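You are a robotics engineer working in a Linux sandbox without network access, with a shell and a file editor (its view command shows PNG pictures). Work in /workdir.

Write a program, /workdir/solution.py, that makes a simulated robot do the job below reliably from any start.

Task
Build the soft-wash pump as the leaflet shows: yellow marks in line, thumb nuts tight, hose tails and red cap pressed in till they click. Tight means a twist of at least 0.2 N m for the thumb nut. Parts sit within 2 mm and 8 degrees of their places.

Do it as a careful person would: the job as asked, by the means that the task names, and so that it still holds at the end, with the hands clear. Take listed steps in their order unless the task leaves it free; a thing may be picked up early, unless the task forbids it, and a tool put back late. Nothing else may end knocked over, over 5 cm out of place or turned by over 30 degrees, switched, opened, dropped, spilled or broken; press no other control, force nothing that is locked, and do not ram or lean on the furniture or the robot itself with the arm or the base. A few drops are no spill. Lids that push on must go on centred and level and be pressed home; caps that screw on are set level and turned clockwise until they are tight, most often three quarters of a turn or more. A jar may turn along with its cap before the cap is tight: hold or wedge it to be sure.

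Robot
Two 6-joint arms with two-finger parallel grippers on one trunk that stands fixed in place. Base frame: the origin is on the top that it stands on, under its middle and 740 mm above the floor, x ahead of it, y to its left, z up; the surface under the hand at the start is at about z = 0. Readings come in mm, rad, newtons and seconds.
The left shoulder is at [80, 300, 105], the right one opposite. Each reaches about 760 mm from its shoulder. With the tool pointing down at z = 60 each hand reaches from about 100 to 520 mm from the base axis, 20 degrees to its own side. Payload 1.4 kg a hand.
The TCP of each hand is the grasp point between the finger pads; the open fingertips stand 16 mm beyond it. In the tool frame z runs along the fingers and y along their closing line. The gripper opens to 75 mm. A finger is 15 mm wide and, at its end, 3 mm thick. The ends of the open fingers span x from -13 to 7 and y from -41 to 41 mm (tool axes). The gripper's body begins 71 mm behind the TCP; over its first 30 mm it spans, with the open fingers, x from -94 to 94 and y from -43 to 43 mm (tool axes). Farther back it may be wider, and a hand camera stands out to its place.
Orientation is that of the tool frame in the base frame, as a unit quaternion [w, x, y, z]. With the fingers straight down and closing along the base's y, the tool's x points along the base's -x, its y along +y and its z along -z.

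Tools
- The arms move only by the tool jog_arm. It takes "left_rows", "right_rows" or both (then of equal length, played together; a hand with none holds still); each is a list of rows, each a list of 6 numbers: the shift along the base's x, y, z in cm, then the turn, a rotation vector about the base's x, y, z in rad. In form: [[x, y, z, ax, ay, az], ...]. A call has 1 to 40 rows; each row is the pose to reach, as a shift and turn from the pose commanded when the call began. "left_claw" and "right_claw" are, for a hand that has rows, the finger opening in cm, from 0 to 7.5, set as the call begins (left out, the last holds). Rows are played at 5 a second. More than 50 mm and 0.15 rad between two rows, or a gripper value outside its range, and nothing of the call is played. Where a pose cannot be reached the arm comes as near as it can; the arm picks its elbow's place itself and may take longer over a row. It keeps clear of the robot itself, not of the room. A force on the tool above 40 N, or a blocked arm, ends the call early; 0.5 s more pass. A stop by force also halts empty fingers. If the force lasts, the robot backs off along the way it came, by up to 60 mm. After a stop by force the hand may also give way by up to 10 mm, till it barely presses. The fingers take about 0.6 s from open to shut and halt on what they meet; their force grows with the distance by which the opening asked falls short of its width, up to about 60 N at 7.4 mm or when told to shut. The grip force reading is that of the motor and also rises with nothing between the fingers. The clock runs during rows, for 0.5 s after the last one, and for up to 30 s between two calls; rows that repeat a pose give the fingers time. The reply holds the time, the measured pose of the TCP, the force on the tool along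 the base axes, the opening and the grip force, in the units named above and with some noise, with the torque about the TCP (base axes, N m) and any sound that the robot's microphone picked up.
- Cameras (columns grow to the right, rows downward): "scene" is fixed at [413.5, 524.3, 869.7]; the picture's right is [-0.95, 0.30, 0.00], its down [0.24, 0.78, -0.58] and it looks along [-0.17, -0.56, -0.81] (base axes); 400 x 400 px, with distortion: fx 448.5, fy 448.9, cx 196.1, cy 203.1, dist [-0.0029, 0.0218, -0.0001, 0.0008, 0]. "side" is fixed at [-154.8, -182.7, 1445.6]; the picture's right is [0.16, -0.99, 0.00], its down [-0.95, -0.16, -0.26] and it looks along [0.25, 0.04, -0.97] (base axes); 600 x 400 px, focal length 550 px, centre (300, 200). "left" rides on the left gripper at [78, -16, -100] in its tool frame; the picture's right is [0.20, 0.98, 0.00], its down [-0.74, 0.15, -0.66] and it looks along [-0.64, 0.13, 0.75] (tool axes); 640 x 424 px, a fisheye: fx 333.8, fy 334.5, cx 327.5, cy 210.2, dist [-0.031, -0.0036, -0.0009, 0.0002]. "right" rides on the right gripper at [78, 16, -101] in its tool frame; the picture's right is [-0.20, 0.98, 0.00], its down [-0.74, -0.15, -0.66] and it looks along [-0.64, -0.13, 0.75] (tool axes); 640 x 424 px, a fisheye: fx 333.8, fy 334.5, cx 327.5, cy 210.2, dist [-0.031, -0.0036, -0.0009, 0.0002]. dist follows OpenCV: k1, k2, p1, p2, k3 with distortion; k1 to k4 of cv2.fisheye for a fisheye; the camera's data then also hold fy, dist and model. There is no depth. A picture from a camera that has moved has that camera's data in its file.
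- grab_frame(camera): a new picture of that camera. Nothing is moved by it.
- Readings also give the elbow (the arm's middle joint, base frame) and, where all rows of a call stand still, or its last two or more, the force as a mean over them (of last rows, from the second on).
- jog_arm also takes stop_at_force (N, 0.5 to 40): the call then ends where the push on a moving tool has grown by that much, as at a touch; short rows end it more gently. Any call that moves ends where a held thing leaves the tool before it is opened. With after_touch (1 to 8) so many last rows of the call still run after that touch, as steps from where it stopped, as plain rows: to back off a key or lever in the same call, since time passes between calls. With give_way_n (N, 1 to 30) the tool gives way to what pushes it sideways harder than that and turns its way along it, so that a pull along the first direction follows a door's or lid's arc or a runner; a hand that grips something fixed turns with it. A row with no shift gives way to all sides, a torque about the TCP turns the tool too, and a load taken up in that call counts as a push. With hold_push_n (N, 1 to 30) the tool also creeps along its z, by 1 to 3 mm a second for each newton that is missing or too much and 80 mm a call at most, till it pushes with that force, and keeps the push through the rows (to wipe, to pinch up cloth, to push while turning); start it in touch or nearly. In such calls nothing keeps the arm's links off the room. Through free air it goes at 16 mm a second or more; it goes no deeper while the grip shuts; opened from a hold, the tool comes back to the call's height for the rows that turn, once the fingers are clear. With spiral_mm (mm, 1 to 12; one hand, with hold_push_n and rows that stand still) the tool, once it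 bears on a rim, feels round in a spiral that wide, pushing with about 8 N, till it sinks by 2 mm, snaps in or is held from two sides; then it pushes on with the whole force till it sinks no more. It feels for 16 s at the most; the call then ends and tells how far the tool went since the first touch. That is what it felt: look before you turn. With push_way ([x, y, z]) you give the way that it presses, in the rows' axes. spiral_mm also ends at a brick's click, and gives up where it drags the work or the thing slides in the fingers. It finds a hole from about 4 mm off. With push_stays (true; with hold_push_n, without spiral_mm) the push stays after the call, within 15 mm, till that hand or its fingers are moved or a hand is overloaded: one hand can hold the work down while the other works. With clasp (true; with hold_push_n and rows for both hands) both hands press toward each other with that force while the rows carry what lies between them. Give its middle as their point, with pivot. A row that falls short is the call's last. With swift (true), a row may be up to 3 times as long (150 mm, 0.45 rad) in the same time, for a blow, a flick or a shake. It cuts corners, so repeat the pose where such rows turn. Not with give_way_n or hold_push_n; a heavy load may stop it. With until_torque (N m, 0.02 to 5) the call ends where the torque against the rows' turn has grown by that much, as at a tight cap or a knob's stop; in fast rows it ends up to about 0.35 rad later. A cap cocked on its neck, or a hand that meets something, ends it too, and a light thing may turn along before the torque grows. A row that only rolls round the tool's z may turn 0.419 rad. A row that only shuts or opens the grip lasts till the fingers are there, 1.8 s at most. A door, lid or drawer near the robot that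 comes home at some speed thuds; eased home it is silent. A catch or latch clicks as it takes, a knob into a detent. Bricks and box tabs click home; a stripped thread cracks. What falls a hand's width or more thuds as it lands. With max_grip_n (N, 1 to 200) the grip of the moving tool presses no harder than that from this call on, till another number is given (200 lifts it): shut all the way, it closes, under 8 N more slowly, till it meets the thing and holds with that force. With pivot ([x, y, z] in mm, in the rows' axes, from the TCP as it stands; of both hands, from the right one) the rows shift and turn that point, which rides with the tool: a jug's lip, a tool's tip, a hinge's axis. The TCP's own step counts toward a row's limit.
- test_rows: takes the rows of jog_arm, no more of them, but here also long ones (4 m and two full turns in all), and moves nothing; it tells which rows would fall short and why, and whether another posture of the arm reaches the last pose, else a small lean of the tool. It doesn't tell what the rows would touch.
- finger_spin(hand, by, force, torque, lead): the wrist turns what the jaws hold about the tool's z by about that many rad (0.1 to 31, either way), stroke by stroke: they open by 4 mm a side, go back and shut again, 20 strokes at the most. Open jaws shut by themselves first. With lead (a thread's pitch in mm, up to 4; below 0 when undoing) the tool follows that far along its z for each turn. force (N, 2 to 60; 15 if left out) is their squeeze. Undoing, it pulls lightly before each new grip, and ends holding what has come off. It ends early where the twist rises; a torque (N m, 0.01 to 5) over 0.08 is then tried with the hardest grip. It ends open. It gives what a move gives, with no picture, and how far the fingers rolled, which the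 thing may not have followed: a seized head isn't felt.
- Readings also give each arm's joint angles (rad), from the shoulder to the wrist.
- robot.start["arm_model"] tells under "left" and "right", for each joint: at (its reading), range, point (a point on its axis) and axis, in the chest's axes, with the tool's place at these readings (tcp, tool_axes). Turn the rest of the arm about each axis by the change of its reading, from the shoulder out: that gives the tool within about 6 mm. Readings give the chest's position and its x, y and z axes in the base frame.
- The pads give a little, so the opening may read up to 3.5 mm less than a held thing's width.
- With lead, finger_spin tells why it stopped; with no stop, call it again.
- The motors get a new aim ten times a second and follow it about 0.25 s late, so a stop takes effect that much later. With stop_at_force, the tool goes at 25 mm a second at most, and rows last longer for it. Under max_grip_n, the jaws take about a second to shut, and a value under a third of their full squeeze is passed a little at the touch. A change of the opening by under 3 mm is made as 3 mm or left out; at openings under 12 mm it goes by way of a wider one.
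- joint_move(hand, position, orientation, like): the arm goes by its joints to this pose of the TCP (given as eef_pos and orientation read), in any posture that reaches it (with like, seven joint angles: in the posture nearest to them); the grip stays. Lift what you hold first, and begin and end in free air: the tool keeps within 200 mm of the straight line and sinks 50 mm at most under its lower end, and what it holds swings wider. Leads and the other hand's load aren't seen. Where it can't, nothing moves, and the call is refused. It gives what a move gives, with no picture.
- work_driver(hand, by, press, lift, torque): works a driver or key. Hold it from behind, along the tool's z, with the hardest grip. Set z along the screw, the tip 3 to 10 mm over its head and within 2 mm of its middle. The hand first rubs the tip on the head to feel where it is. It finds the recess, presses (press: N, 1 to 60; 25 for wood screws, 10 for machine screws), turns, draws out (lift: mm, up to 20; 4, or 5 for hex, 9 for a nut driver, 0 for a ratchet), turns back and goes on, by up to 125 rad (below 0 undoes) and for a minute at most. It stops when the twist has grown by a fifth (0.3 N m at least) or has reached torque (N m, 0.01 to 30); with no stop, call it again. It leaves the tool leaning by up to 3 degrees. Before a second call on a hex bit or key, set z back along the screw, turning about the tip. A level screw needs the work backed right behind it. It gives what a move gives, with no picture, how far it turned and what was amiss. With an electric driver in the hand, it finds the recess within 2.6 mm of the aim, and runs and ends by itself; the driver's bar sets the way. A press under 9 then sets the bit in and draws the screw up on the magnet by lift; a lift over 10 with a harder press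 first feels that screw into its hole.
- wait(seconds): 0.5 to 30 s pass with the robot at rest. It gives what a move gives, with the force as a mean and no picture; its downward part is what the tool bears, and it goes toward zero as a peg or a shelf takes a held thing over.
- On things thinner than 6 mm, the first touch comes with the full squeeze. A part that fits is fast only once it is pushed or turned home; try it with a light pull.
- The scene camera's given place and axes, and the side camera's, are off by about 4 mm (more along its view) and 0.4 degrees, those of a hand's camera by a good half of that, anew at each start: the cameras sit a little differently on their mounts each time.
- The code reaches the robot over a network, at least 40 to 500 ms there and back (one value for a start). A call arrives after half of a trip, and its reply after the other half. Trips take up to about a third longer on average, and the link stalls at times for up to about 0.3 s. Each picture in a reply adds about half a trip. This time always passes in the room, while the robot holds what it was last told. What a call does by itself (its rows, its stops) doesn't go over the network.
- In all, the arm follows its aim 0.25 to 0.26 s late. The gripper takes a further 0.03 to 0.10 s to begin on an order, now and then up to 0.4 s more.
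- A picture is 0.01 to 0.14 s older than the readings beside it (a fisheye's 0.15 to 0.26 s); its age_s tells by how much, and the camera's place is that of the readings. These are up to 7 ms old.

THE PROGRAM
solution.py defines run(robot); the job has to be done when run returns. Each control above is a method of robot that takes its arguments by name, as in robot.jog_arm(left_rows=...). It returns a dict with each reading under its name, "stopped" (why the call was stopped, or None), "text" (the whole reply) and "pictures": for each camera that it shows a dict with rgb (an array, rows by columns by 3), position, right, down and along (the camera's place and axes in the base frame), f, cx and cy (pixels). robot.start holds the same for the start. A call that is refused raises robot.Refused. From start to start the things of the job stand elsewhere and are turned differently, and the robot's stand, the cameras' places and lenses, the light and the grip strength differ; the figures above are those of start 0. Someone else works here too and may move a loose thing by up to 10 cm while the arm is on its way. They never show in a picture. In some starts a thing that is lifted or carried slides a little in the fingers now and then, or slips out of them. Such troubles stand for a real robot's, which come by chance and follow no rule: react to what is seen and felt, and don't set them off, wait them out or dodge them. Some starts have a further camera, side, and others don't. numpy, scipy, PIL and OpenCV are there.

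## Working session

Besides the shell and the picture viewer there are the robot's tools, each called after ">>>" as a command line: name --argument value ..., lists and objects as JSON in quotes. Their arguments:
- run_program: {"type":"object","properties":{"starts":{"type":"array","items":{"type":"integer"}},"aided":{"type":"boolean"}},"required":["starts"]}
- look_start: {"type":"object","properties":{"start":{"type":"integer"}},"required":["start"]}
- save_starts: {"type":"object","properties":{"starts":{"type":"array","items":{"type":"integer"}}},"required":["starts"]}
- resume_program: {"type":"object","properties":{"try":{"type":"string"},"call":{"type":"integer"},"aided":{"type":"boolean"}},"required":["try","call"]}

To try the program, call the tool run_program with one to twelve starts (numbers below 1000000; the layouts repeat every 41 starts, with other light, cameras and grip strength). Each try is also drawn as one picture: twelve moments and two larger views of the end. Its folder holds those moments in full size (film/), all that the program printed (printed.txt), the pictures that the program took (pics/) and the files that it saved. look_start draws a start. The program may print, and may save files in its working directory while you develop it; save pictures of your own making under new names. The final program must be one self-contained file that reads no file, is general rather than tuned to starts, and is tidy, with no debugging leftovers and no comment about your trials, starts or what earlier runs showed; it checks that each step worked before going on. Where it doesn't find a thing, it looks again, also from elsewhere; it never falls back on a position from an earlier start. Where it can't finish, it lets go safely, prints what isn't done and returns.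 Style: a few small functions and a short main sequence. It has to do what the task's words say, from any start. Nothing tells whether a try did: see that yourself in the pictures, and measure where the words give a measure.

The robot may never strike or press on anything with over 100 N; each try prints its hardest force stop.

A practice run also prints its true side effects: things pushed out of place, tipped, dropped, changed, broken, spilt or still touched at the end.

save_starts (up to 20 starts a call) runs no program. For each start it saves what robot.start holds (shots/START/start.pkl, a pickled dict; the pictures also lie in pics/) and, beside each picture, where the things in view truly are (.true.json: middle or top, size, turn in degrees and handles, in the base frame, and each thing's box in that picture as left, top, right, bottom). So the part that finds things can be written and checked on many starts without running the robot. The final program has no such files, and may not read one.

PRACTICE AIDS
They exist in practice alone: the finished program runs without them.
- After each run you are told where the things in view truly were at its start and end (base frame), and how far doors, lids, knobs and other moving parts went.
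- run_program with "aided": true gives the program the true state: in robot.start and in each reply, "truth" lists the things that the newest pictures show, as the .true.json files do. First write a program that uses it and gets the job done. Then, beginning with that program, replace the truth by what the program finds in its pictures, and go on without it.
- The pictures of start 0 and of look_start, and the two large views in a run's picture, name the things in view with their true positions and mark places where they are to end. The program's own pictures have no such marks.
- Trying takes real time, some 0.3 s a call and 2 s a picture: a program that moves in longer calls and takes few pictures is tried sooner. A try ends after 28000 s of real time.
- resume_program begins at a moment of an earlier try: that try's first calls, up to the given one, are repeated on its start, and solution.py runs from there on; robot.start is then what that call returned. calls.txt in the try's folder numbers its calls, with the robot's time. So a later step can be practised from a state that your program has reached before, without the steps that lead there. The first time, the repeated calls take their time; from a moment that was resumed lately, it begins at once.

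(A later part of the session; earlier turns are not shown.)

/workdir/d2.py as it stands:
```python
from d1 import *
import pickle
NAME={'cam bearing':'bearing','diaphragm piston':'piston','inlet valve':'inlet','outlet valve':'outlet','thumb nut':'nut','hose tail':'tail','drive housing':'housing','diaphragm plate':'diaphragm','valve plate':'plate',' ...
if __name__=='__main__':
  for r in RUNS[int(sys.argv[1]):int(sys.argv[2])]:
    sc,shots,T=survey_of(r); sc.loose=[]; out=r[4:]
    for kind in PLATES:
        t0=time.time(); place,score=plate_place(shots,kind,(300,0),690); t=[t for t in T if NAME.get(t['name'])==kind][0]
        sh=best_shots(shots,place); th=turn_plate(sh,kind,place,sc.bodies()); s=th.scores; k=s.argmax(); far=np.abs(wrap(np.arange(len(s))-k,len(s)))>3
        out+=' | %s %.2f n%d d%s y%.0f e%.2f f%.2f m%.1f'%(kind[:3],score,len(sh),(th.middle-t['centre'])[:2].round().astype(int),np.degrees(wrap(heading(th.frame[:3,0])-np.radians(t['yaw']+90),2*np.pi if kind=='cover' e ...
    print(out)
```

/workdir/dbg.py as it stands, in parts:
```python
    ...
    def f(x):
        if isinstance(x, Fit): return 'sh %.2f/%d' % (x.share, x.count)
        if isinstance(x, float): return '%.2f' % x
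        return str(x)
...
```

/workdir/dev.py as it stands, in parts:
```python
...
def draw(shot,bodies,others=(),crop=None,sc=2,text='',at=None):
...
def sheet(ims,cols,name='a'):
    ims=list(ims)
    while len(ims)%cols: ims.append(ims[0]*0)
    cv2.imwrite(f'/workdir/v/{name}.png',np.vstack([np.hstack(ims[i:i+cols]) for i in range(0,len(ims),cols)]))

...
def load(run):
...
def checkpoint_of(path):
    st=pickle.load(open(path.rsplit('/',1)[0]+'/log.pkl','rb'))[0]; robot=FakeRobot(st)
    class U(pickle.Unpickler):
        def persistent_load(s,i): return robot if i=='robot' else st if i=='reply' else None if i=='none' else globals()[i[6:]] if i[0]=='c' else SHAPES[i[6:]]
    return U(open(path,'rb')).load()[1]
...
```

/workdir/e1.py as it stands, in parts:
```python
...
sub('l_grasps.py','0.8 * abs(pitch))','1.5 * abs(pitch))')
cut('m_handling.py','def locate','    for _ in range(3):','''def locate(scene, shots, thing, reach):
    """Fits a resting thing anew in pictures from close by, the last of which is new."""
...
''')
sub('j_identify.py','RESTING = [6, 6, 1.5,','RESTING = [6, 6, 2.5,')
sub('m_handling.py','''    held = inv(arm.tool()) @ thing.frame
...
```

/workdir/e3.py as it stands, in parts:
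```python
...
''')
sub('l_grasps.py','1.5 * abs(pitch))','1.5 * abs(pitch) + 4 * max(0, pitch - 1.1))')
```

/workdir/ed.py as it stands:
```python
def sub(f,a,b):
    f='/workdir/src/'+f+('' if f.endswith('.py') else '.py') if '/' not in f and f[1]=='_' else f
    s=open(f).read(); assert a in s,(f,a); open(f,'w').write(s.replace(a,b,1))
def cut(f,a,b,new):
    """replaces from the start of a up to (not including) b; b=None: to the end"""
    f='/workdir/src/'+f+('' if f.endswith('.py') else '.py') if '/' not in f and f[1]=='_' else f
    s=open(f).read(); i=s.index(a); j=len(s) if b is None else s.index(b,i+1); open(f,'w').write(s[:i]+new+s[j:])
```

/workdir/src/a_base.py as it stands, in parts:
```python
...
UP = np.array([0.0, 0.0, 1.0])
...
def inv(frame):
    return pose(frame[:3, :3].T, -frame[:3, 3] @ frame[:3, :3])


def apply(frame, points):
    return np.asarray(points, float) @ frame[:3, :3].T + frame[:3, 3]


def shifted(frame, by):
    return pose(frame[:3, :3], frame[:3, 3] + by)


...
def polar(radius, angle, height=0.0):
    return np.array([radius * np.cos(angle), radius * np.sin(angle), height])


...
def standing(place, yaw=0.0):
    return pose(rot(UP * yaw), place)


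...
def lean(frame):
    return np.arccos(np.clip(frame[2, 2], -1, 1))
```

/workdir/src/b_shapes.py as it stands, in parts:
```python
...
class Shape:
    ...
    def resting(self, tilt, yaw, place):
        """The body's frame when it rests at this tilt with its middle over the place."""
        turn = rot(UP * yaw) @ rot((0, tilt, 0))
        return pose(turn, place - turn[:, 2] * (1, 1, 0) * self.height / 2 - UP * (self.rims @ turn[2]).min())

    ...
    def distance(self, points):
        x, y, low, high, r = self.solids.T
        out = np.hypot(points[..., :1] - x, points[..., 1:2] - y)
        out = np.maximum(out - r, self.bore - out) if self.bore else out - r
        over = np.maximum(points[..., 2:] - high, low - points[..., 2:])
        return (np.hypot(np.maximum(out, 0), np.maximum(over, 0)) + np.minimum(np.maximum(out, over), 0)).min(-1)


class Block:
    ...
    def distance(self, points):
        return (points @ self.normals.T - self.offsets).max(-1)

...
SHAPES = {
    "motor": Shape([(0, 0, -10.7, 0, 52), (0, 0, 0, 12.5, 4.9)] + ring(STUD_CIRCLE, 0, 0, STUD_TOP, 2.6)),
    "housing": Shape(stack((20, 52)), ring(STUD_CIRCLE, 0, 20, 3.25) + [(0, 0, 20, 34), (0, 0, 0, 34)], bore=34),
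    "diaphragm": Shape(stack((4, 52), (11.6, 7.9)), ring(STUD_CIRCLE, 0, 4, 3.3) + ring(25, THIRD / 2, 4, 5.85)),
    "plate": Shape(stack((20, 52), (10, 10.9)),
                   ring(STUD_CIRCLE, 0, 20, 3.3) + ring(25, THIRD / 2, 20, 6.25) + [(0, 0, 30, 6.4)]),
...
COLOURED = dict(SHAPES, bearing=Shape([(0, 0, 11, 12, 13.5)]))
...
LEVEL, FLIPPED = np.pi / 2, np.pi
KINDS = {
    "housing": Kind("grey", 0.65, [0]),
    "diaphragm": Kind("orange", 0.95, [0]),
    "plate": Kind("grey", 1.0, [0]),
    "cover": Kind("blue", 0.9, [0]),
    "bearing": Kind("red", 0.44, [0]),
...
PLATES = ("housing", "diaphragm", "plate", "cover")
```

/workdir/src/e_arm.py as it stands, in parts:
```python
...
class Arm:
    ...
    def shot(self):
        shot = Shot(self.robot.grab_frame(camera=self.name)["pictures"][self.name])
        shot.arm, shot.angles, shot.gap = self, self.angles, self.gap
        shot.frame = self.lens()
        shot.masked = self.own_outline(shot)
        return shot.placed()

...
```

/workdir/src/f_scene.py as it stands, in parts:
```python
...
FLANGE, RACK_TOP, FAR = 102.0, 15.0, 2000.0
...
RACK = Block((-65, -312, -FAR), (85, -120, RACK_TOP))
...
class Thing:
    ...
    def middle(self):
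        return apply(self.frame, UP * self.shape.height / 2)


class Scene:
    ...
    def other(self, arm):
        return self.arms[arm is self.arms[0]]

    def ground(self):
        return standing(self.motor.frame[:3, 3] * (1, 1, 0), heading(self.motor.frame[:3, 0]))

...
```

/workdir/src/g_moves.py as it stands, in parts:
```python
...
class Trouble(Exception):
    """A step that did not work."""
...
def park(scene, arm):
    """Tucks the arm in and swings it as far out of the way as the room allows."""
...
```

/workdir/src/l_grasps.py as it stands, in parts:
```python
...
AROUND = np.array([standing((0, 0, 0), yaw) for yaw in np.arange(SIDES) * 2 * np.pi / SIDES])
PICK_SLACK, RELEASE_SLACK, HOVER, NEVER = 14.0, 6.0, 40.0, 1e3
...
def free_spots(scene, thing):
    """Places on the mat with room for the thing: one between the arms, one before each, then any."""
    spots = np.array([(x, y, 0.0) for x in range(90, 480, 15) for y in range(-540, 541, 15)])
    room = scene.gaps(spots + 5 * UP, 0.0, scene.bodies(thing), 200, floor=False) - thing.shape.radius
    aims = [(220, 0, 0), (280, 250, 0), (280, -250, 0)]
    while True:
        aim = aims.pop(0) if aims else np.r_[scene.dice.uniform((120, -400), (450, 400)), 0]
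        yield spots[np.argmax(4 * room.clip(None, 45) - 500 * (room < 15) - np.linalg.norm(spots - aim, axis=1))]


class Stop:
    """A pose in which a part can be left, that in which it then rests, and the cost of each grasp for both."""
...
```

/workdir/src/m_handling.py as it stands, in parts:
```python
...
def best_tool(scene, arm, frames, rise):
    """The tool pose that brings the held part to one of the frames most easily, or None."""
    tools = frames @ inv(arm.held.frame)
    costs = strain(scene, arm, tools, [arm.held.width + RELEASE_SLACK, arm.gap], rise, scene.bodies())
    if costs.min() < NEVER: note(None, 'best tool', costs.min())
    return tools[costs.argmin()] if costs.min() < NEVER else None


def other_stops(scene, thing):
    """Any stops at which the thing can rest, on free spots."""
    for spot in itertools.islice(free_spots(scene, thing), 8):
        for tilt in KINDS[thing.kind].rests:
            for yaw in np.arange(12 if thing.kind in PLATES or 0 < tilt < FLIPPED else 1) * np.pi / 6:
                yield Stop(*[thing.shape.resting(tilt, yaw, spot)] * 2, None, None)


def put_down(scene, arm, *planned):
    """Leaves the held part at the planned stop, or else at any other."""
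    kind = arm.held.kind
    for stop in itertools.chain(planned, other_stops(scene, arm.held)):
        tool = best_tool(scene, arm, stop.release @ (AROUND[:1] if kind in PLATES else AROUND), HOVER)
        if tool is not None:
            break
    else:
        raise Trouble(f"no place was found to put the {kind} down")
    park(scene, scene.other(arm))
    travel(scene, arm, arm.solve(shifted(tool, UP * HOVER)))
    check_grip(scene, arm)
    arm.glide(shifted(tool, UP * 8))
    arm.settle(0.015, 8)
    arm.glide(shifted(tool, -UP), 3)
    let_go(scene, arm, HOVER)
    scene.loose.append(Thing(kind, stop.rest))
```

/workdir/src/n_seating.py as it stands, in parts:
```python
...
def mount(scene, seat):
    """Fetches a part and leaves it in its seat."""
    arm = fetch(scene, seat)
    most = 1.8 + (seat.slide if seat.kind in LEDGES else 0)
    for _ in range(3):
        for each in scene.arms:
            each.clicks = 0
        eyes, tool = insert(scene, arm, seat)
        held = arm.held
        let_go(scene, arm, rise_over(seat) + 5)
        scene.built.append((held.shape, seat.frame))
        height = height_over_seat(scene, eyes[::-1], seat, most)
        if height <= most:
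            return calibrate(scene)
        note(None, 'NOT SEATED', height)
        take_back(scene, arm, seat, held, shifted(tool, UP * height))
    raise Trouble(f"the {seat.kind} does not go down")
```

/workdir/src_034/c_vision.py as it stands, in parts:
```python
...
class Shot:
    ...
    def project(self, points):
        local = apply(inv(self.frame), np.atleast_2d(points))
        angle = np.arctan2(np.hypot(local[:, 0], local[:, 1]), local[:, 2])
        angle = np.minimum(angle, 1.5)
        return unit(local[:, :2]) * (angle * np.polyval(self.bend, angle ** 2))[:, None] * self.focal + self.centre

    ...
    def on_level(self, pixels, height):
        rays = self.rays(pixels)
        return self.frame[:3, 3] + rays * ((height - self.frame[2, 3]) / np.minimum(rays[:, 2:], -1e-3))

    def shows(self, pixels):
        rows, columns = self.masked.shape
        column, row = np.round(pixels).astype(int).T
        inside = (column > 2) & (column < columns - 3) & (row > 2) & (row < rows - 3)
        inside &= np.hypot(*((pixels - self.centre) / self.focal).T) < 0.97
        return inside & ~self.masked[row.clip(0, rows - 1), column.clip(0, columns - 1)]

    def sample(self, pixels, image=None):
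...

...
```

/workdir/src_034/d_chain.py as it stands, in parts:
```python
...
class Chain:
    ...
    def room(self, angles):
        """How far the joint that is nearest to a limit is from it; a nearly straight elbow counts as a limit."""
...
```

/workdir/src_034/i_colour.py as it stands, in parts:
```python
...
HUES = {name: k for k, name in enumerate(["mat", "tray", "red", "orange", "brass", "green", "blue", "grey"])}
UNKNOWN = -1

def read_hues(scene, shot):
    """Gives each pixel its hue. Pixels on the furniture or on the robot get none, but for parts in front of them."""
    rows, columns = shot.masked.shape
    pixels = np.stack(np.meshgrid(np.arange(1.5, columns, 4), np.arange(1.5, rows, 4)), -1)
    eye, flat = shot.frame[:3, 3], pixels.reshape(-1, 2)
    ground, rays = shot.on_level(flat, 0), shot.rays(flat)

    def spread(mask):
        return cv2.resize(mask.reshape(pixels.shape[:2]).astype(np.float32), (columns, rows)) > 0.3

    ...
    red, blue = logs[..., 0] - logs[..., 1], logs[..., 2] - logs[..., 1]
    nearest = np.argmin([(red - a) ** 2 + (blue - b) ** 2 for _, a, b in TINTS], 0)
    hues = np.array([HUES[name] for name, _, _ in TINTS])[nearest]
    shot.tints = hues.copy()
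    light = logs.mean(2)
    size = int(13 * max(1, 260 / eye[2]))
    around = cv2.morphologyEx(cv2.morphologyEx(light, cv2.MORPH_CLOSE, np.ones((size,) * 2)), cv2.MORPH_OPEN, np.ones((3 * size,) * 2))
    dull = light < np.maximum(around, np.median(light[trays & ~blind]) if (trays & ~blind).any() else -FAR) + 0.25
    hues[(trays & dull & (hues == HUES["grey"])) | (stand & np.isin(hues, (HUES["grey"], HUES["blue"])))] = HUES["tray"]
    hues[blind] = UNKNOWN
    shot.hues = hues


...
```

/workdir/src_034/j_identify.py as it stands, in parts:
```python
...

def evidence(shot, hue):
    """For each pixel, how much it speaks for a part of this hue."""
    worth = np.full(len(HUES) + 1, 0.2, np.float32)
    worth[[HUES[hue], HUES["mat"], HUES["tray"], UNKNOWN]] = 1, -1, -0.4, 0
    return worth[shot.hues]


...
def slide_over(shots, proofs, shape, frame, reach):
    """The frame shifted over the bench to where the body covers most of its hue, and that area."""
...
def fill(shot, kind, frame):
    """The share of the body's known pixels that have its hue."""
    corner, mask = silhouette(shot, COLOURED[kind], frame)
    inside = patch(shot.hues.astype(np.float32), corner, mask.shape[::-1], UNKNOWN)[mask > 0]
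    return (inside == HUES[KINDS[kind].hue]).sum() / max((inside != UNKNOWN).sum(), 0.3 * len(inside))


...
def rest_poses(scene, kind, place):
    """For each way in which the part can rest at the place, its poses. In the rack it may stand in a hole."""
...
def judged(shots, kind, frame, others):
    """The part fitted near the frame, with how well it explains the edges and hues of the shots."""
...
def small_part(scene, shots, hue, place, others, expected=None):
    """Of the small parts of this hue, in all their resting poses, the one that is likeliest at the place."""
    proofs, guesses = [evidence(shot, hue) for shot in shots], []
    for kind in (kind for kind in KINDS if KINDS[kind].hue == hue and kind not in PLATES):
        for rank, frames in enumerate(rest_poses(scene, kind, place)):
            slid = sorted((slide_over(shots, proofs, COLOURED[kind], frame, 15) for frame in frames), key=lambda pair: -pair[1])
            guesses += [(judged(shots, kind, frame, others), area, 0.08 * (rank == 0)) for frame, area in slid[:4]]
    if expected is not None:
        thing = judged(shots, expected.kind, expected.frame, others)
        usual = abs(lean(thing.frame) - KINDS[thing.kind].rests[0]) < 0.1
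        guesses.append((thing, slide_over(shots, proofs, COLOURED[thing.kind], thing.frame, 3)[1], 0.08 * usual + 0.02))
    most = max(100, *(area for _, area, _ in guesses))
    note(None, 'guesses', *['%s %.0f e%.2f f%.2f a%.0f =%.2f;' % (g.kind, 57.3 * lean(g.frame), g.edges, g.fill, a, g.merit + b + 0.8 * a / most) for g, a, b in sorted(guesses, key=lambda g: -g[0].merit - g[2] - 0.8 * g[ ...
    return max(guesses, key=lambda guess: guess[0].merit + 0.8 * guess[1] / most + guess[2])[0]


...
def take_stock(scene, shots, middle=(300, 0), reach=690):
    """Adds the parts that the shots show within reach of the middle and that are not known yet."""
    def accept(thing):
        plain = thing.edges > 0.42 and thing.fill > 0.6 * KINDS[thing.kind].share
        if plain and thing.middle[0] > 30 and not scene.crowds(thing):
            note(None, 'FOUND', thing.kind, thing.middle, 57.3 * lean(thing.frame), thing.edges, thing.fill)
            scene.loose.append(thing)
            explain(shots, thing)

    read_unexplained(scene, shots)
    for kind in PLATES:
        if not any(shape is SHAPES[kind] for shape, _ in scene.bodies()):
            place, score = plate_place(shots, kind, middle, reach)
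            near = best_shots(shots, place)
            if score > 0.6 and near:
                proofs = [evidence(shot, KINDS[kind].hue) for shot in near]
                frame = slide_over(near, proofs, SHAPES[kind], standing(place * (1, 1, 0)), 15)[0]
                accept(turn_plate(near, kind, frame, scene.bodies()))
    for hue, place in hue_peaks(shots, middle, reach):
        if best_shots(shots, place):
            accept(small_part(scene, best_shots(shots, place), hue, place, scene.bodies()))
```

```bash
cd /workdir && python3 - <<'E'
from ed import *
cut('m_handling','def other_stops(','    park(scene, scene.other(arm))\n    travel','''def other_stops(scene, thing):
    """Any stops at which the thing can rest, on free spots."""
    for spot, tilt in itertools.product(itertools.islice(free_spots(scene, thing), 10), KINDS[thing.kind].rests):
        for yaw in np.arange(12 if thing.kind in PLATES or 0 < tilt < FLIPPED else 1) * np.pi / 6:
            yield Stop(*[thing.shape.resting(tilt, yaw, spot)] * 2, None, None)


def put_down(scene, arm, *planned):
    """Leaves the held part at the planned stop, or else at any other; a little above it if the fingers are in the way."""
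    kind = arm.held.kind
    for stop, above in itertools.product([*planned, *other_stops(scene, arm.held)], (0, 3, 6)):
        tool = best_tool(scene, arm, shifted(stop.release, UP * above) @ (AROUND[:1] if kind in PLATES else AROUND), HOVER)
        if tool is not None:
            break
    else:
        raise Trouble(f"no place was found to put the {kind} down")
''')
sub('l_grasps','''        yield spots[np.argmax(4 * room.clip(None, 45) - 500 * (room < 15) - np.linalg.norm(spots - aim, axis=1))]
''','''        spot = spots[np.argmax(4 * room.clip(None, 45) - 500 * (room < 15) - np.linalg.norm(spots - aim, axis=1))]
        room[np.linalg.norm(spots - spot, axis=1) < 40] = 0
        yield spot
''')
E
grep -n "TROUBLE\|PLAN nut\|FOUND nut\|AROUND\|SURVEY" runs/036_start178/notes.txt | cut -c1-130 | tail -32; grep -n -B12 -A6 -m1 "nut is not where" runs/036_start178/notes.txt | grep -v miss | cut -c1-190
```

```text
15:c117 FOUND nut [ 489.2 -422.1   12.8] 90.01 0.68 0.76
17:c117 FOUND nut [ 469.4 -306.1   12.8] 90.01 0.66 0.77
321:c447 TROUBLE the inlet sits badly in the fingers
466:c610 PLAN nut right [ 175.9 -209.9   12.8] None
563:c741 PLAN nut right [ 489.2 -422.1   12.8] None
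631:c804 TROUBLE the nut did not go in
639:c814 PLAN nut right [ 469.4 -306.1   12.8] None
651:c836 PLAN nut left [225.    0.   12.8] None
665:c860 TROUBLE the nut is not where it was
666:c878 AROUND [338.  -64.5 211.8] [219, 220, 221, 222]
670:c924 SURVEY [224, 225, 226, 227, 228, 229, 230, 232, 233, 234, 235, 236, 237]
681:c925 PLAN nut right [150.    0.   12.8] None
748:c1065 SURVEY [253, 254, 255, 256, 257, 258, 259, 261, 262, 263, 264, 265]
758:c1112 SURVEY [267, 268, 269, 270, 271, 272, 273, 275, 276, 277, 278, 279, 280]
765:c1159 SURVEY [282, 283, 284, 285, 286, 287, 288, 290, 291, 292, 293, 294, 295]
777:c1159 TROUBLE no nut was found
778:c1208 SURVEY [297, 298, 299, 300, 301, 302, 303, 305, 306, 307, 308, 309, 310]
789:c1252 SURVEY [312, 313, 314, 315, 316, 317, 318, 320, 321, 322, 323, 324]
796:c1296 SURVEY [326, 327, 328, 329, 330, 331, 332, 334, 335, 336, 337, 338]
806:c1296 TROUBLE no nut was found
807:c1342 SURVEY [340, 341, 342, 343, 344, 345, 346, 348, 349, 350, 351, 352]
818:c1386 SURVEY [354, 355, 356, 357, 358, 359, 360, 362, 363, 364, 365, 366]
823:c1433 SURVEY [368, 369, 370, 371, 372, 373, 374, 376, 377, 378, 379, 380, 381]
832:c1433 TROUBLE no nut was found
833:c1479 SURVEY [383, 384, 385, 386, 387, 388, 389, 391, 392, 393, 394, 395]
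843:c1523 SURVEY [397, 398, 399, 400, 401, 402, 403, 405, 406, 407, 408, 409]
854:c1567 SURVEY [411, 412, 413, 414, 415, 416, 417, 419, 420, 421, 422, 423]
865:c1567 TROUBLE no nut was found
866:c1613 SURVEY [425, 426, 427, 428, 429, 430, 431, 433, 434, 435, 436, 437]
875:c1657 SURVEY [439, 440, 441, 442, 443, 444, 445, 447, 448, 449, 450, 451]
886:c1701 SURVEY [453, 454, 455, 456, 457, 458, 459, 461, 462, 463, 464, 465]
890:c1701 TROUBLE no nut was found
653-c842 #213 INSPECT nut nut [10.6 -2.8 -1. ] 0.53 0.72 0.87
654-c842 #213 locate nut [ 0.   0.   0.3 -0.  -0.4 -0. ] sh 0.72/147
655-c845 #214 locate nut [-0.3  0.1  1.4  0.   0.2  0.5] sh 0.73/293
660-c853 #215 locate nut [ 0.4 -0.3 -0.5  0.  -0.6  0.2] sh 0.61/440
661-c854 gap 24.60 25.60 51.10
662-c856 #216 held [-0.4 -0.1 -0.4  0.   0.4 -0. ] sh 0.78/110 sh 0.80/110
663-c856 best tool 0.00
664-c857   ! stopped in row 5 (left hand): the held thing left the tool; the commanded pose is now the measured one
665:c860 TROUBLE the nut is not where it was
666-c878 AROUND [338.  -64.5 211.8] [219, 220, 221, 222]
667-c878 guesses piston 90 e0.53 f0.94 a287 =1.27; piston 0 e0.39 f0.94 a309 =1.27; tail 98 e0.49 f0.72 a300 =1.27;
668-c878 FOUND piston [239.9 -16.    8.9] 90.01 0.53 0.94
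669-c878 guesses piston 0 e0.42 f0.74 a115 =1.24; piston 90 e0.46 f0.97 a110 =1.23; piston 90 e0.43 f0.88 a108 =1.19;
670-c924 SURVEY [224, 225, 226, 227, 228, 229, 230, 232, 233, 234, 235, 236, 237]
671-c924 guesses piston 90 e0.65 f0.00 a-11 =-0.24; piston 180 e0.68 f0.00 a-19 =-0.27; piston 90 e0.67 f0.00 a-19 =-0.28;
```

```bash
cd /workdir && cat > q17.py <<'E'
# q17.py RUN x y z n n n : crops about a place, with hues
from dev import *
arms,L=load(sys.argv[1]); p=np.array(list(map(float,sys.argv[2:5]))); scene=checkpoint_of(sorted(glob.glob(f'runs/{sys.argv[1]}/cp_[0-9]*.pkl'),key=lambda f:int(f.split('_')[-1][:-4]))[-1]); ims=[]
COL=np.array([(60,110,60),(90,60,60),(0,0,255),(0,128,255),(0,200,200),(0,255,0),(255,0,0),(200,200,200),(0,0,0)],np.uint8)
for n in [k for x in sys.argv[5:] for k in (range(int(x.split('-')[0]),int(x.split('-')[1])+1) if '-' in x else [int(x)])]:
    s=L[n]; u=s.project(p)
    if not s.shows(u)[0] or np.linalg.norm(s.frame[:3,3]-p)>560: continue
    s.arm=next(a for a in scene.arms if a.name==s.arm.name); s.others=s.e.get('others') if s.e.get('others') is not None else scene.other(s.arm).home; read_hues(scene,s)
    a=draw(s,[],crop=64,sc=3,text=str(n),at=u[0]); M=np.array([[3,0,96-3*u[0,0]],[0,3,96-3*u[0,1]]])
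    ims.append(np.vstack([a,cv2.warpAffine(COL[s.hues],M,(192,192),flags=cv2.INTER_NEAREST)]))
sheet(ims[:16],min(8,len(ims)))
E
python3 q17.py 036_start178 228 -18 16 219-237; cp v/a.png v/b.png; grep -n "TROUBLE\|SURVEY\|AROUND" runs/036_start176/notes.txt | head -8 | cut -c1-140
```

```text
1:c106 SURVEY [20, 21, 22, 23, 25, 26, 27, 28, 29, 30, 31]
40:c147 SURVEY [33, 34, 35, 36, 38, 39, 40, 41, 42, 43, 44]
824:c1101 TROUBLE the tail did not go in
896:c1181 TROUBLE the tail did not go in
950:c1297 SURVEY [284, 285, 286, 287, 289, 290, 291, 292, 293, 294, 295]
954:c1341 SURVEY [297, 298, 299, 300, 301, 303, 304, 305, 306, 307, 308, 309]
962:c1385 SURVEY [311, 312, 313, 314, 315, 317, 318, 319, 320, 321, 322, 323]
975:c1385 TROUBLE no tail was found
```

View /workdir/v/b.png

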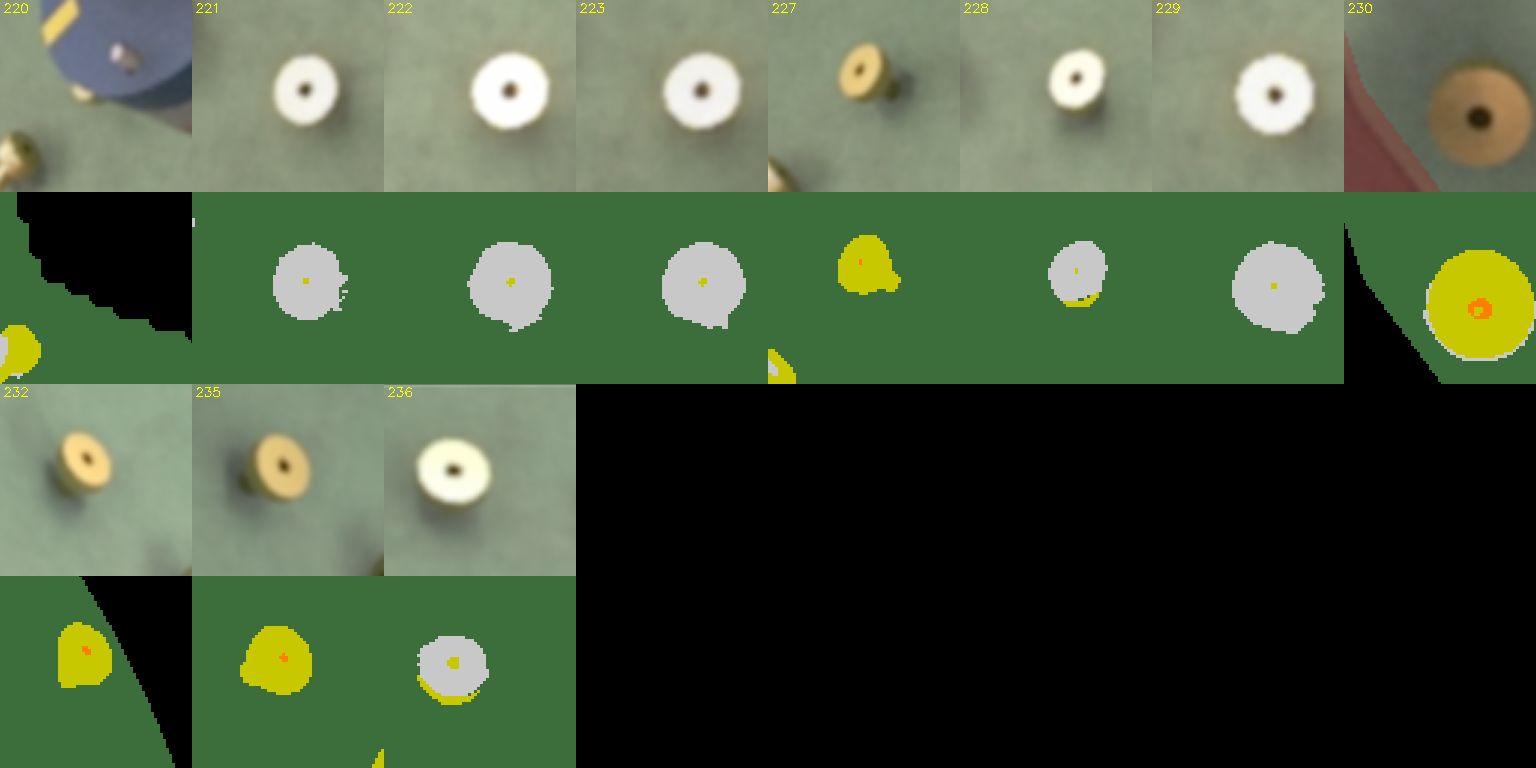

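```bash
cd /workdir && cat > q18.py <<'E'
from dev import *
def probe(L,ns,p):
    out=[]
    for n in ns:
        s=L[n]; u=s.project(p+np.array([polar(7,a) for a in range(6)]))
        if s.shows(u).all() and np.linalg.norm(s.frame[:3,3]-p)<520:
            m=s.project(p*(1,1,0)+np.array([polar(40,a) for a in np.arange(12)/2]))
            v=np.median(s.sample(u[None])[0],0); out.append((np.log(v+4).mean()-np.log(np.median(s.sample(m[None])[0],0)+4).mean(),v.min()))
    return out
arms,L=load('036_start178'); print('nut',np.array(probe(L,range(219,238),np.array([230,-18,32.]))).T)
for d in sorted(glob.glob('runs/036_*')):
    arms,L=load(d.split('/')[1]); sc=checkpoint_of(d+'/cp_0.pkl'); ns=json.loads(open(d+'/notes.txt').readline().split('SURVEY')[1]); L={n:L[n] for n in ns}
    r={k:np.array(sum([probe(L,ns,apply(t.frame,UP*t.shape.solids[0 if k=='plate' else -1,3])) for t in sc.loose if t.kind==k],[(0,0)])).max(0) for k in('piston','plate','outlet','inlet','cap')}
    print(d[-3:],*r.items())
E
python3 q18.py | sed 's/array//g'; python3 q17.py 036_start176 365 42 25 20-31 284-295; grep -n "guess" runs/036_start176/notes.txt | tail -8 | cut -c1-170
```

```text
nut [[  0.12   0.64   0.62   0.64   0.24   0.49   0.71  -0.13   0.23   0.16   0.46]
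 [ 93.13 177.37 205.36 177.2   80.23 149.96 192.12  38.67  96.58  81.25 137.02]]
164 ('piston', ([  0.99, 228.5 ])) ('plate', ([ 0. , 86.7])) ('outlet', ([ 0.09, 79.27])) ('inlet', ([ 0.03, 85.92])) ('cap', ([ 0.07, 55.  ]))
165 ('piston', ([  0.97, 192.1 ])) ('plate', ([ 0. , 85.8])) ('outlet', ([ 0.08, 69.77])) ('inlet', ([ 0.07, 65.56])) ('cap', ([ 0.22, 68.58]))
166 ('piston', ([  0.86, 225.43])) ('plate', ([  0.  , 127.03])) ('outlet', ([ 0.01, 61.03])) ('inlet', ([ 0.08, 88.2 ])) ('cap', ([ 0.14, 59.72]))
167 ('piston', ([  0.64, 241.56])) ('plate', ([  0.  , 159.19])) ('outlet', ([  0.  , 115.54])) ('inlet', ([ 0.  , 72.91])) ('cap', ([ 0.  , 38.08]))
170 ('piston', ([  0.89, 236.51])) ('plate', ([  0.  , 118.08])) ('outlet', ([ 0.11, 92.8 ])) ('inlet', ([ 0.  , 89.96])) ('cap', ([ 0.1 , 83.59]))
172 ('piston', ([  0.95, 237.68])) ('plate', ([  0.  , 117.74])) ('outlet', ([  0.05, 104.94])) ('inlet', ([ 0.1, 89.4])) ('cap', ([ 0.05, 73.93]))
174 ('piston', ([  0.93, 203.33])) ('plate', ([  0.  , 137.71])) ('outlet', ([ 0.11, 95.55])) ('inlet', ([ 0.08, 96.65])) ('cap', ([ 0.  , 74.94]))
175 ('piston', ([  0.97, 227.83])) ('plate', ([  0.  , 123.73])) ('outlet', ([ 0.11, 87.1 ])) ('inlet', ([ 0.08, 84.94])) ('cap', ([ 0.01, 57.32]))
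176 ('piston', ([  0.91, 234.1 ])) ('plate', ([  0. , 129.7])) ('outlet', ([ 0.16, 78.38])) ('inlet', ([ 0.04, 94.74])) ('cap', ([ 0. , 45.6]))
177 ('piston', ([  0.83, 230.15])) ('plate', ([  0.  , 159.56])) ('outlet', ([ 0. , 57.2])) ('inlet', ([ 0.  , 90.95])) ('cap', ([ 0.05, 48.73]))
178 ('piston', ([  1.03, 219.99])) ('plate', ([ 0.  , 84.87])) ('outlet', ([ 0.  , 58.44])) ('inlet', ([ 0.04, 87.3 ])) ('cap', ([ 0.2, 76.1]))
179 ('piston', ([  0.9 , 247.89])) ('plate', ([  0.  , 170.68])) ('outlet', ([ 0.  , 63.41])) ('inlet', ([ 0.02, 86.72])) ('cap', ([ 0.05, 61.99]))
1039:c1855 guesses piston 90 e0.45 f0.00 a-117 =-1.29; piston 90 e0.45 f0.00 a-118 =-1.29; piston 90 e0.43 f0.00 a-119 =-1.33;
1040:c1855 guesses piston 90 e0.50 f0.00 a-120 =-1.26; piston 90 e0.48 f0.00 a-119 =-1.27; piston 90 e0.48 f0.00 a-119 =-1.28;
1041:c1855 guesses tail 98 e0.41 f0.27 a20 =0.12; tail 0 e0.40 f0.27 a23 =0.05; tail 98 e0.35 f0.29 a12 =0.02;
1042:c1855 guesses piston 0 e0.81 f0.14 a-60 =-0.26; piston 180 e0.81 f0.14 a-66 =-0.37; piston 90 e0.63 f0.14 a-53 =-0.46;
1043:c1855 guesses piston 90 e0.46 f0.00 a-116 =-1.27; piston 90 e0.44 f0.01 a-120 =-1.31; piston 90 e0.40 f0.00 a-119 =-1.35;
1044:c1855 guesses tail 98 e0.34 f0.30 a33 =0.17; tail 0 e0.29 f0.29 a39 =0.09; tail 98 e0.37 f0.27 a19 =0.07;
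1045:c1855 guesses tail 98 e0.37 f0.27 a26 =0.13; tail 98 e0.34 f0.28 a29 =0.13; tail 0 e0.29 f0.29 a40 =0.10;
1046:c1855 guesses tail 98 e0.35 f0.27 a57 =0.36; tail 98 e0.31 f0.28 a66 =0.32; tail 98 e0.36 f0.28 a53 =0.27;
```

View /workdir/v/a.png

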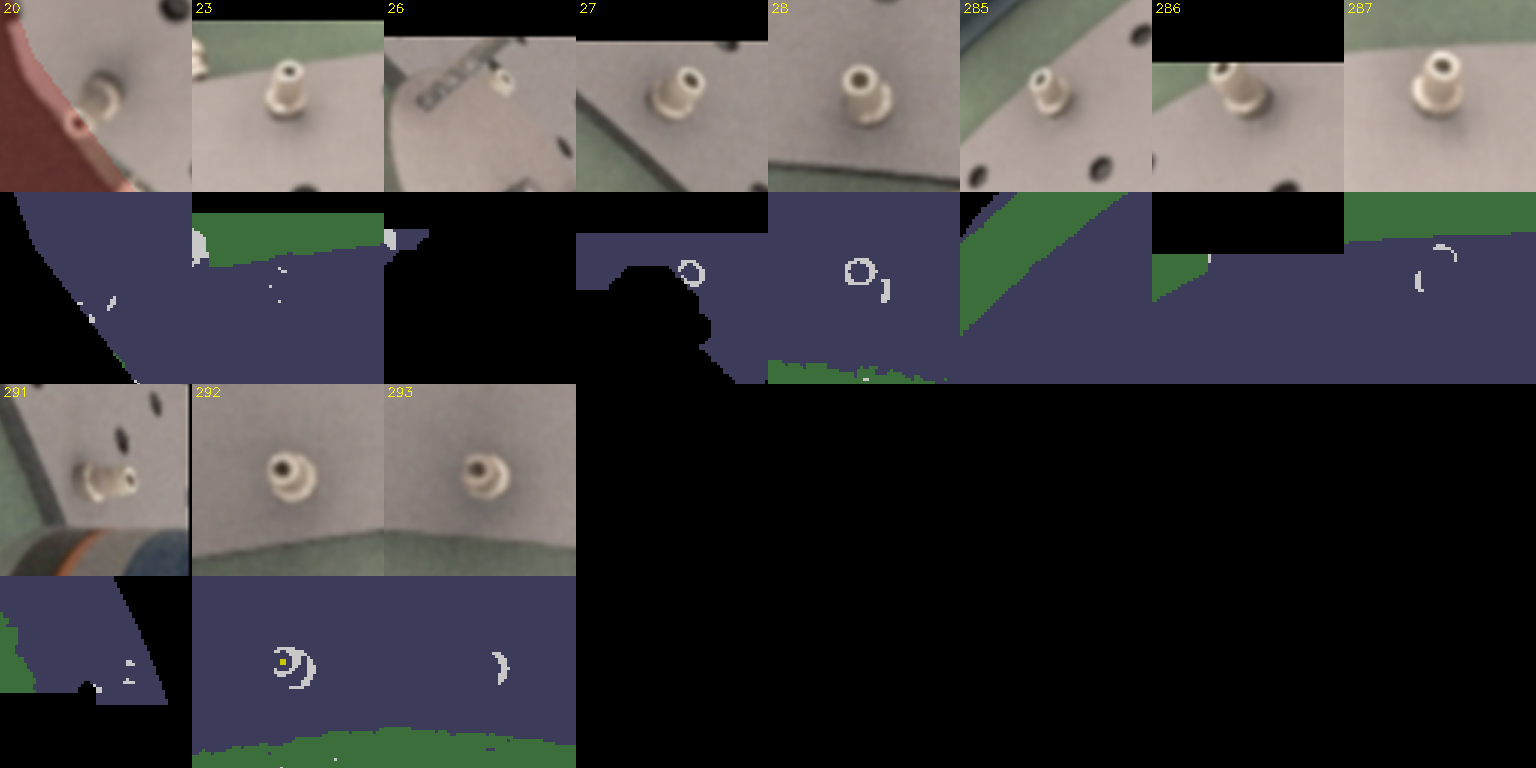

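```bash
cd /workdir && python3 - <<'E'
from ed import *
sub('i_colour','''    hues[(trays & dull & (hues''','''    rack = spread(RACK.distance(apply(inv(scene.ground()), shot.on_level(flat, RACK_TOP) * (1, 1, 0))) < -7)
    dull &= ~(rack & uneven(light, size))
    hues[(trays & dull & (hues''')
sub('i_colour','''def read_hues(''','''def uneven(light, size):
    """The pixels that shading sets off from the plain face about them, leaving out its dark holes."""
    step = light - (cv2.medianBlur((128 + 60 * light).clip(0, 255).astype(np.uint8), 4 * size + 1) - 127.5) / 60
    holes = cv2.dilate((step < -0.45).astype(np.uint8), np.ones((size // 2,) * 2))
    odd = cv2.morphologyEx((np.abs(step) > 0.09).astype(np.uint8), cv2.MORPH_CLOSE, np.ones((size // 2,) * 2))
    return odd > holes


def read_hues(''')
sub('j_identify','''def evidence(shot, hue):
    """For each pixel, how much it speaks for a part of this hue."""
    worth = np.full(len(HUES) + 1, 0.2, np.float32)
    worth[[HUES[hue], HUES["mat"], HUES["tray"], UNKNOWN]] = 1, -1, -0.4, 0
    return worth[shot.hues]
''','''def hues_of(kind, frame):
    """The hues that the part shows. The top of a standing nut may glare white."""
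    return [HUES[KINDS[kind].hue]] + [HUES["grey"]] * bool(kind == "nut" and abs(frame[2, 2]) > 0.9)


def evidence(shots, kind, frame):
    """For each pixel of the shots, how much it speaks for this part."""
    worth = np.full(len(HUES) + 1, 0.2, np.float32)
    worth[[HUES["mat"], HUES["tray"], UNKNOWN]] = -1, -0.4, 0
    worth[hues_of(kind, frame)] = 1
    return [worth[shot.hues] for shot in shots]
''')
sub('j_identify','(inside == HUES[KINDS[kind].hue]).sum()','np.isin(inside, hues_of(kind, frame)).sum()')
cut('j_identify','    proofs, guesses = [evidence','    most = max(100','''    guesses = []
    for kind in (kind for kind in KINDS if kind not in PLATES):
        for rank, frames in enumerate(rest_poses(scene, kind, place)):
            if HUES[hue] in hues_of(kind, frames[0]):
                proofs = evidence(shots, kind, frames[0])
                slid = sorted((slide_over(shots, proofs, COLOURED[kind], frame, 15) for frame in frames), key=lambda pair: -pair[1])
                guesses += [(judged(shots, kind, frame, others), area, 0.08 * (rank == 0)) for frame, area in slid[:4]]
    if expected is not None:
        thing = judged(shots, expected.kind, expected.frame, others)
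        area = slide_over(shots, evidence(shots, thing.kind, thing.frame), COLOURED[thing.kind], thing.frame, 3)[1]
        guesses.append((thing, area, 0.02 + 0.08 * (abs(lean(thing.frame) - KINDS[thing.kind].rests[0]) < 0.1)))
''')
sub('j_identify','''                proofs = [evidence(shot, KINDS[kind].hue) for shot in near]
                frame = slide_over(near, proofs, SHAPES[kind], standing(place * (1, 1, 0)), 15)[0]
''','''                frame = standing(place * (1, 1, 0))
                frame = slide_over(near, evidence(near, kind, frame), SHAPES[kind], frame, 15)[0]
''')
sub('k_survey','''    for _ in range(3):
        things = [thing for thing in scene.loose if thing.kind == kind]
        if things:
            return min(things, key=lambda thing: len(thing.tried))
''','''    for attempt in range(3):
        things = [thing for thing in scene.loose if thing.kind == kind]
        if things:
            return min(things, key=lambda thing: len(thing.tried))
        if attempt:
            scene.loose = []
''')
E
python3 q17.py 036_start176 365 42 25 20-31 284-295; cat d3.sh d3.py | head -50
```

```text
export OMP_NUM_THREADS=1 OPENBLAS_NUM_THREADS=1; (python3 d3.py 0 8 > v/o1 2>&1 & python3 d3.py 8 99 > v/o2 2>&1; wait); cat v/o1 v/o2 | head -70
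from d2 import *
import collections
want=dict(housing=1,diaphragm=1,plate=1,cover=1,bearing=1,piston=3,inlet=3,outlet=1,nut=3,tail=2,cap=1)
f=lambda g:'%s %.0f z%.0f e%.2f f%.2f a%.0f'%(g.kind,np.degrees(lean(g.frame)),g.middle[2],g.edges,g.fill,getattr(g,'area',0))
ims=[]
for r in RUNS[int(sys.argv[1]):int(sys.argv[2])]:
    sc,shots,T=survey_of(r); sc.loose=[]; t0=time.time(); take_stock(sc,shots); c=collections.Counter(t.kind for t in sc.loose)
    print(r,'%.0fs'%(time.time()-t0),{k:c[k]-want[k] for k in want if c[k]!=want[k]})
    for b in sc.loose:
        t=min(T,key=lambda t:np.linalg.norm(np.subtract(t['centre'],b.middle)[:2])); d=np.linalg.norm(np.subtract(t['centre'],b.middle)[:2])
        ok=d<22 and NAME.get(t['name'])==b.kind and abs(np.degrees(lean(b.frame))-t['tilt'])<8
        if ok and b.kind=='nut': ok=abs(wrap(heading(b.frame[:3,2])-np.radians(t['yaw']+180)))<0.3
        if not ok and (d<22 or b.kind not in ('cap','tail') or c[b.kind]>want[b.kind]): print('   ','BAD' if d<22 else ' ? ',b.middle[:2].round().astype(int),f(b),'' if d>22 else (t['name'],t['tilt']))
        if b.kind=='tail': s=best_shots([x for x in shots],b.middle+UP*0) or sorted(shots,key=lambda s:np.linalg.norm(s.frame[:3,3]-b.middle)+1e3*~s.shows(s.project(b.middle))[0]); ims.append(draw(s[0],[(b.shape,b.frame)],crop=60,sc=3,text=r[9:]+' %.2f'%b.edges))
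sheet(ims,8,'t'+sys.argv[1])
```

View /workdir/v/a.png

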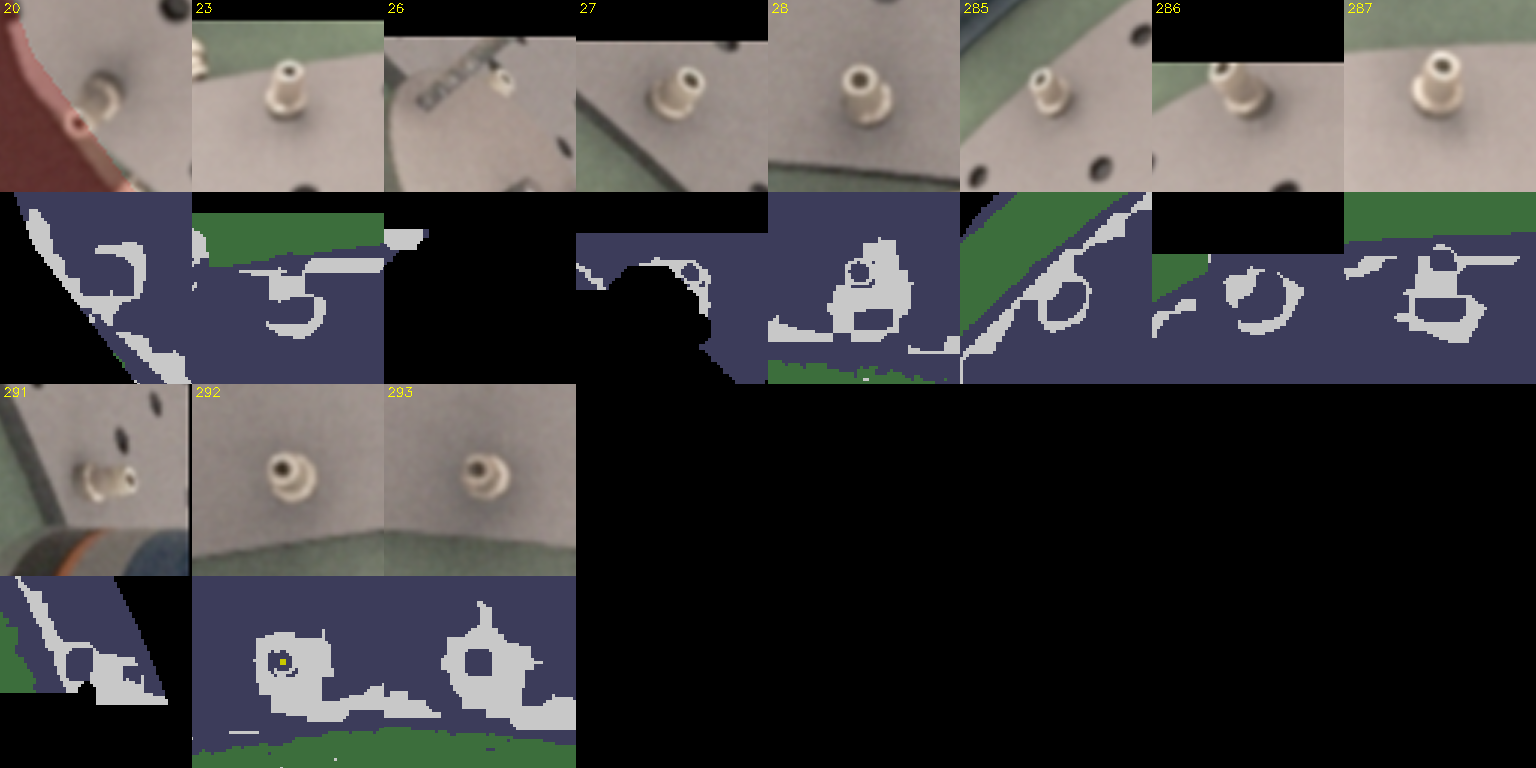

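```bash
cd /workdir && python3 - <<'E'
from ed import *
cut('i_colour','def uneven(','def read_hues(','''def uneven(light, face, size):
    """The pixels that edges set off from the plain face about them, leaving out its dark holes."""
    def morphed(image, how, width):
        return cv2.morphologyEx(image.astype(np.float32), how, cv2.getStructuringElement(cv2.MORPH_ELLIPSE, (int(width) | 1,) * 2))

    steep = morphed(cv2.blur(light, (2, 2)), cv2.MORPH_GRADIENT, 3)
    dark = morphed(light < np.median(light[face]) - 0.7, cv2.MORPH_OPEN, 0.35 * size)
    edges = face & (steep > 2 * np.median(steep[face]) + 0.04) & (morphed(dark, cv2.MORPH_DILATE, 0.35 * size + 5) == 0)
    return morphed(morphed(edges, cv2.MORPH_CLOSE, 0.7 * size), cv2.MORPH_OPEN, 0.35 * size) > 0


''')
sub('i_colour','''    dull &= ~(rack & uneven(light, size))
''','''    if (rack & ~blind).any():
        dull &= ~uneven(light, rack & ~blind, size)
''')
E
python3 q17.py 036_start176 375 20 25 20-31 284-295; cat > st.py <<'E'
# st.py RUN: take_stock offline on the first survey of each run
from dev import *
import collections
want=dict(housing=1,diaphragm=1,plate=1,cover=1,bearing=1,piston=3,inlet=3,outlet=1,nut=3,tail=2,cap=1)
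def shots_of(d,sc,ns):
    arms,L=load(d.split('/')[-1]); out=[]
    for n in ns:
        s=L[n]; s.arm=next(a for a in sc.arms if a.name==s.arm.name); s.others=sc.other(s.arm).home; out.append(s)
    return out
if __name__=='__main__':
  for d in sorted(glob.glob(f'runs/{sys.argv[1]}*'))[int(sys.argv[2])::int(sys.argv[3])]:
    sc=checkpoint_of(d+'/cp_0.pkl'); old=sc.loose; sc.loose=[]; t0=time.time()
    take_stock(sc,shots_of(d,sc,json.loads(open(d+'/notes.txt').readline().split('SURVEY')[1]))); c=collections.Counter(t.kind for t in sc.loose)
    print(d[-3:],'%.0fs'%(time.time()-t0),{k:c[k]-want[k] for k in want if c[k]!=want[k]},
      [(t.kind,t.middle.round(),round(57.3*lean(t.frame)),round(t.edges,2),round(t.fill,2)) for t in sc.loose if not any(o.kind==t.kind and np.linalg.norm(o.middle-t.middle)<6 for o in old)],flush=True)
E
export OMP_NUM_THREADS=1 OPENBLAS_NUM_THREADS=1; (timeout 500 python3 st.py 036 0 2 > v/o1 2>&1 & timeout 500 python3 st.py 036 1 2 > v/o2 2>&1; wait); cat v/o1 v/o2 | sed 's/np.float64//g;s/array//g'
```

```text
164 16s {} []
166 13s {} []
170 17s {} []
174 13s {} []
176 15s {'piston': 1, 'tail': -1} [('piston', ([364.,  43.,  23.]), 0, (0.83), (0.99))]
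178 15s {} []
165 16s {} []
167 19s {} []
172 19s {} []
175 14s {} []
177 13s {} [('nut', ([ 443., -424.,   16.]), 180, (0.53), (0.77)), ('nut', ([268.,  74.,  16.]), 180, (0.66), (0.74))]
179 19s {'diaphragm': -1, 'nut': 1} [('nut', ([163., -26.,  13.]), 90, (0.44), (0.83))]
```

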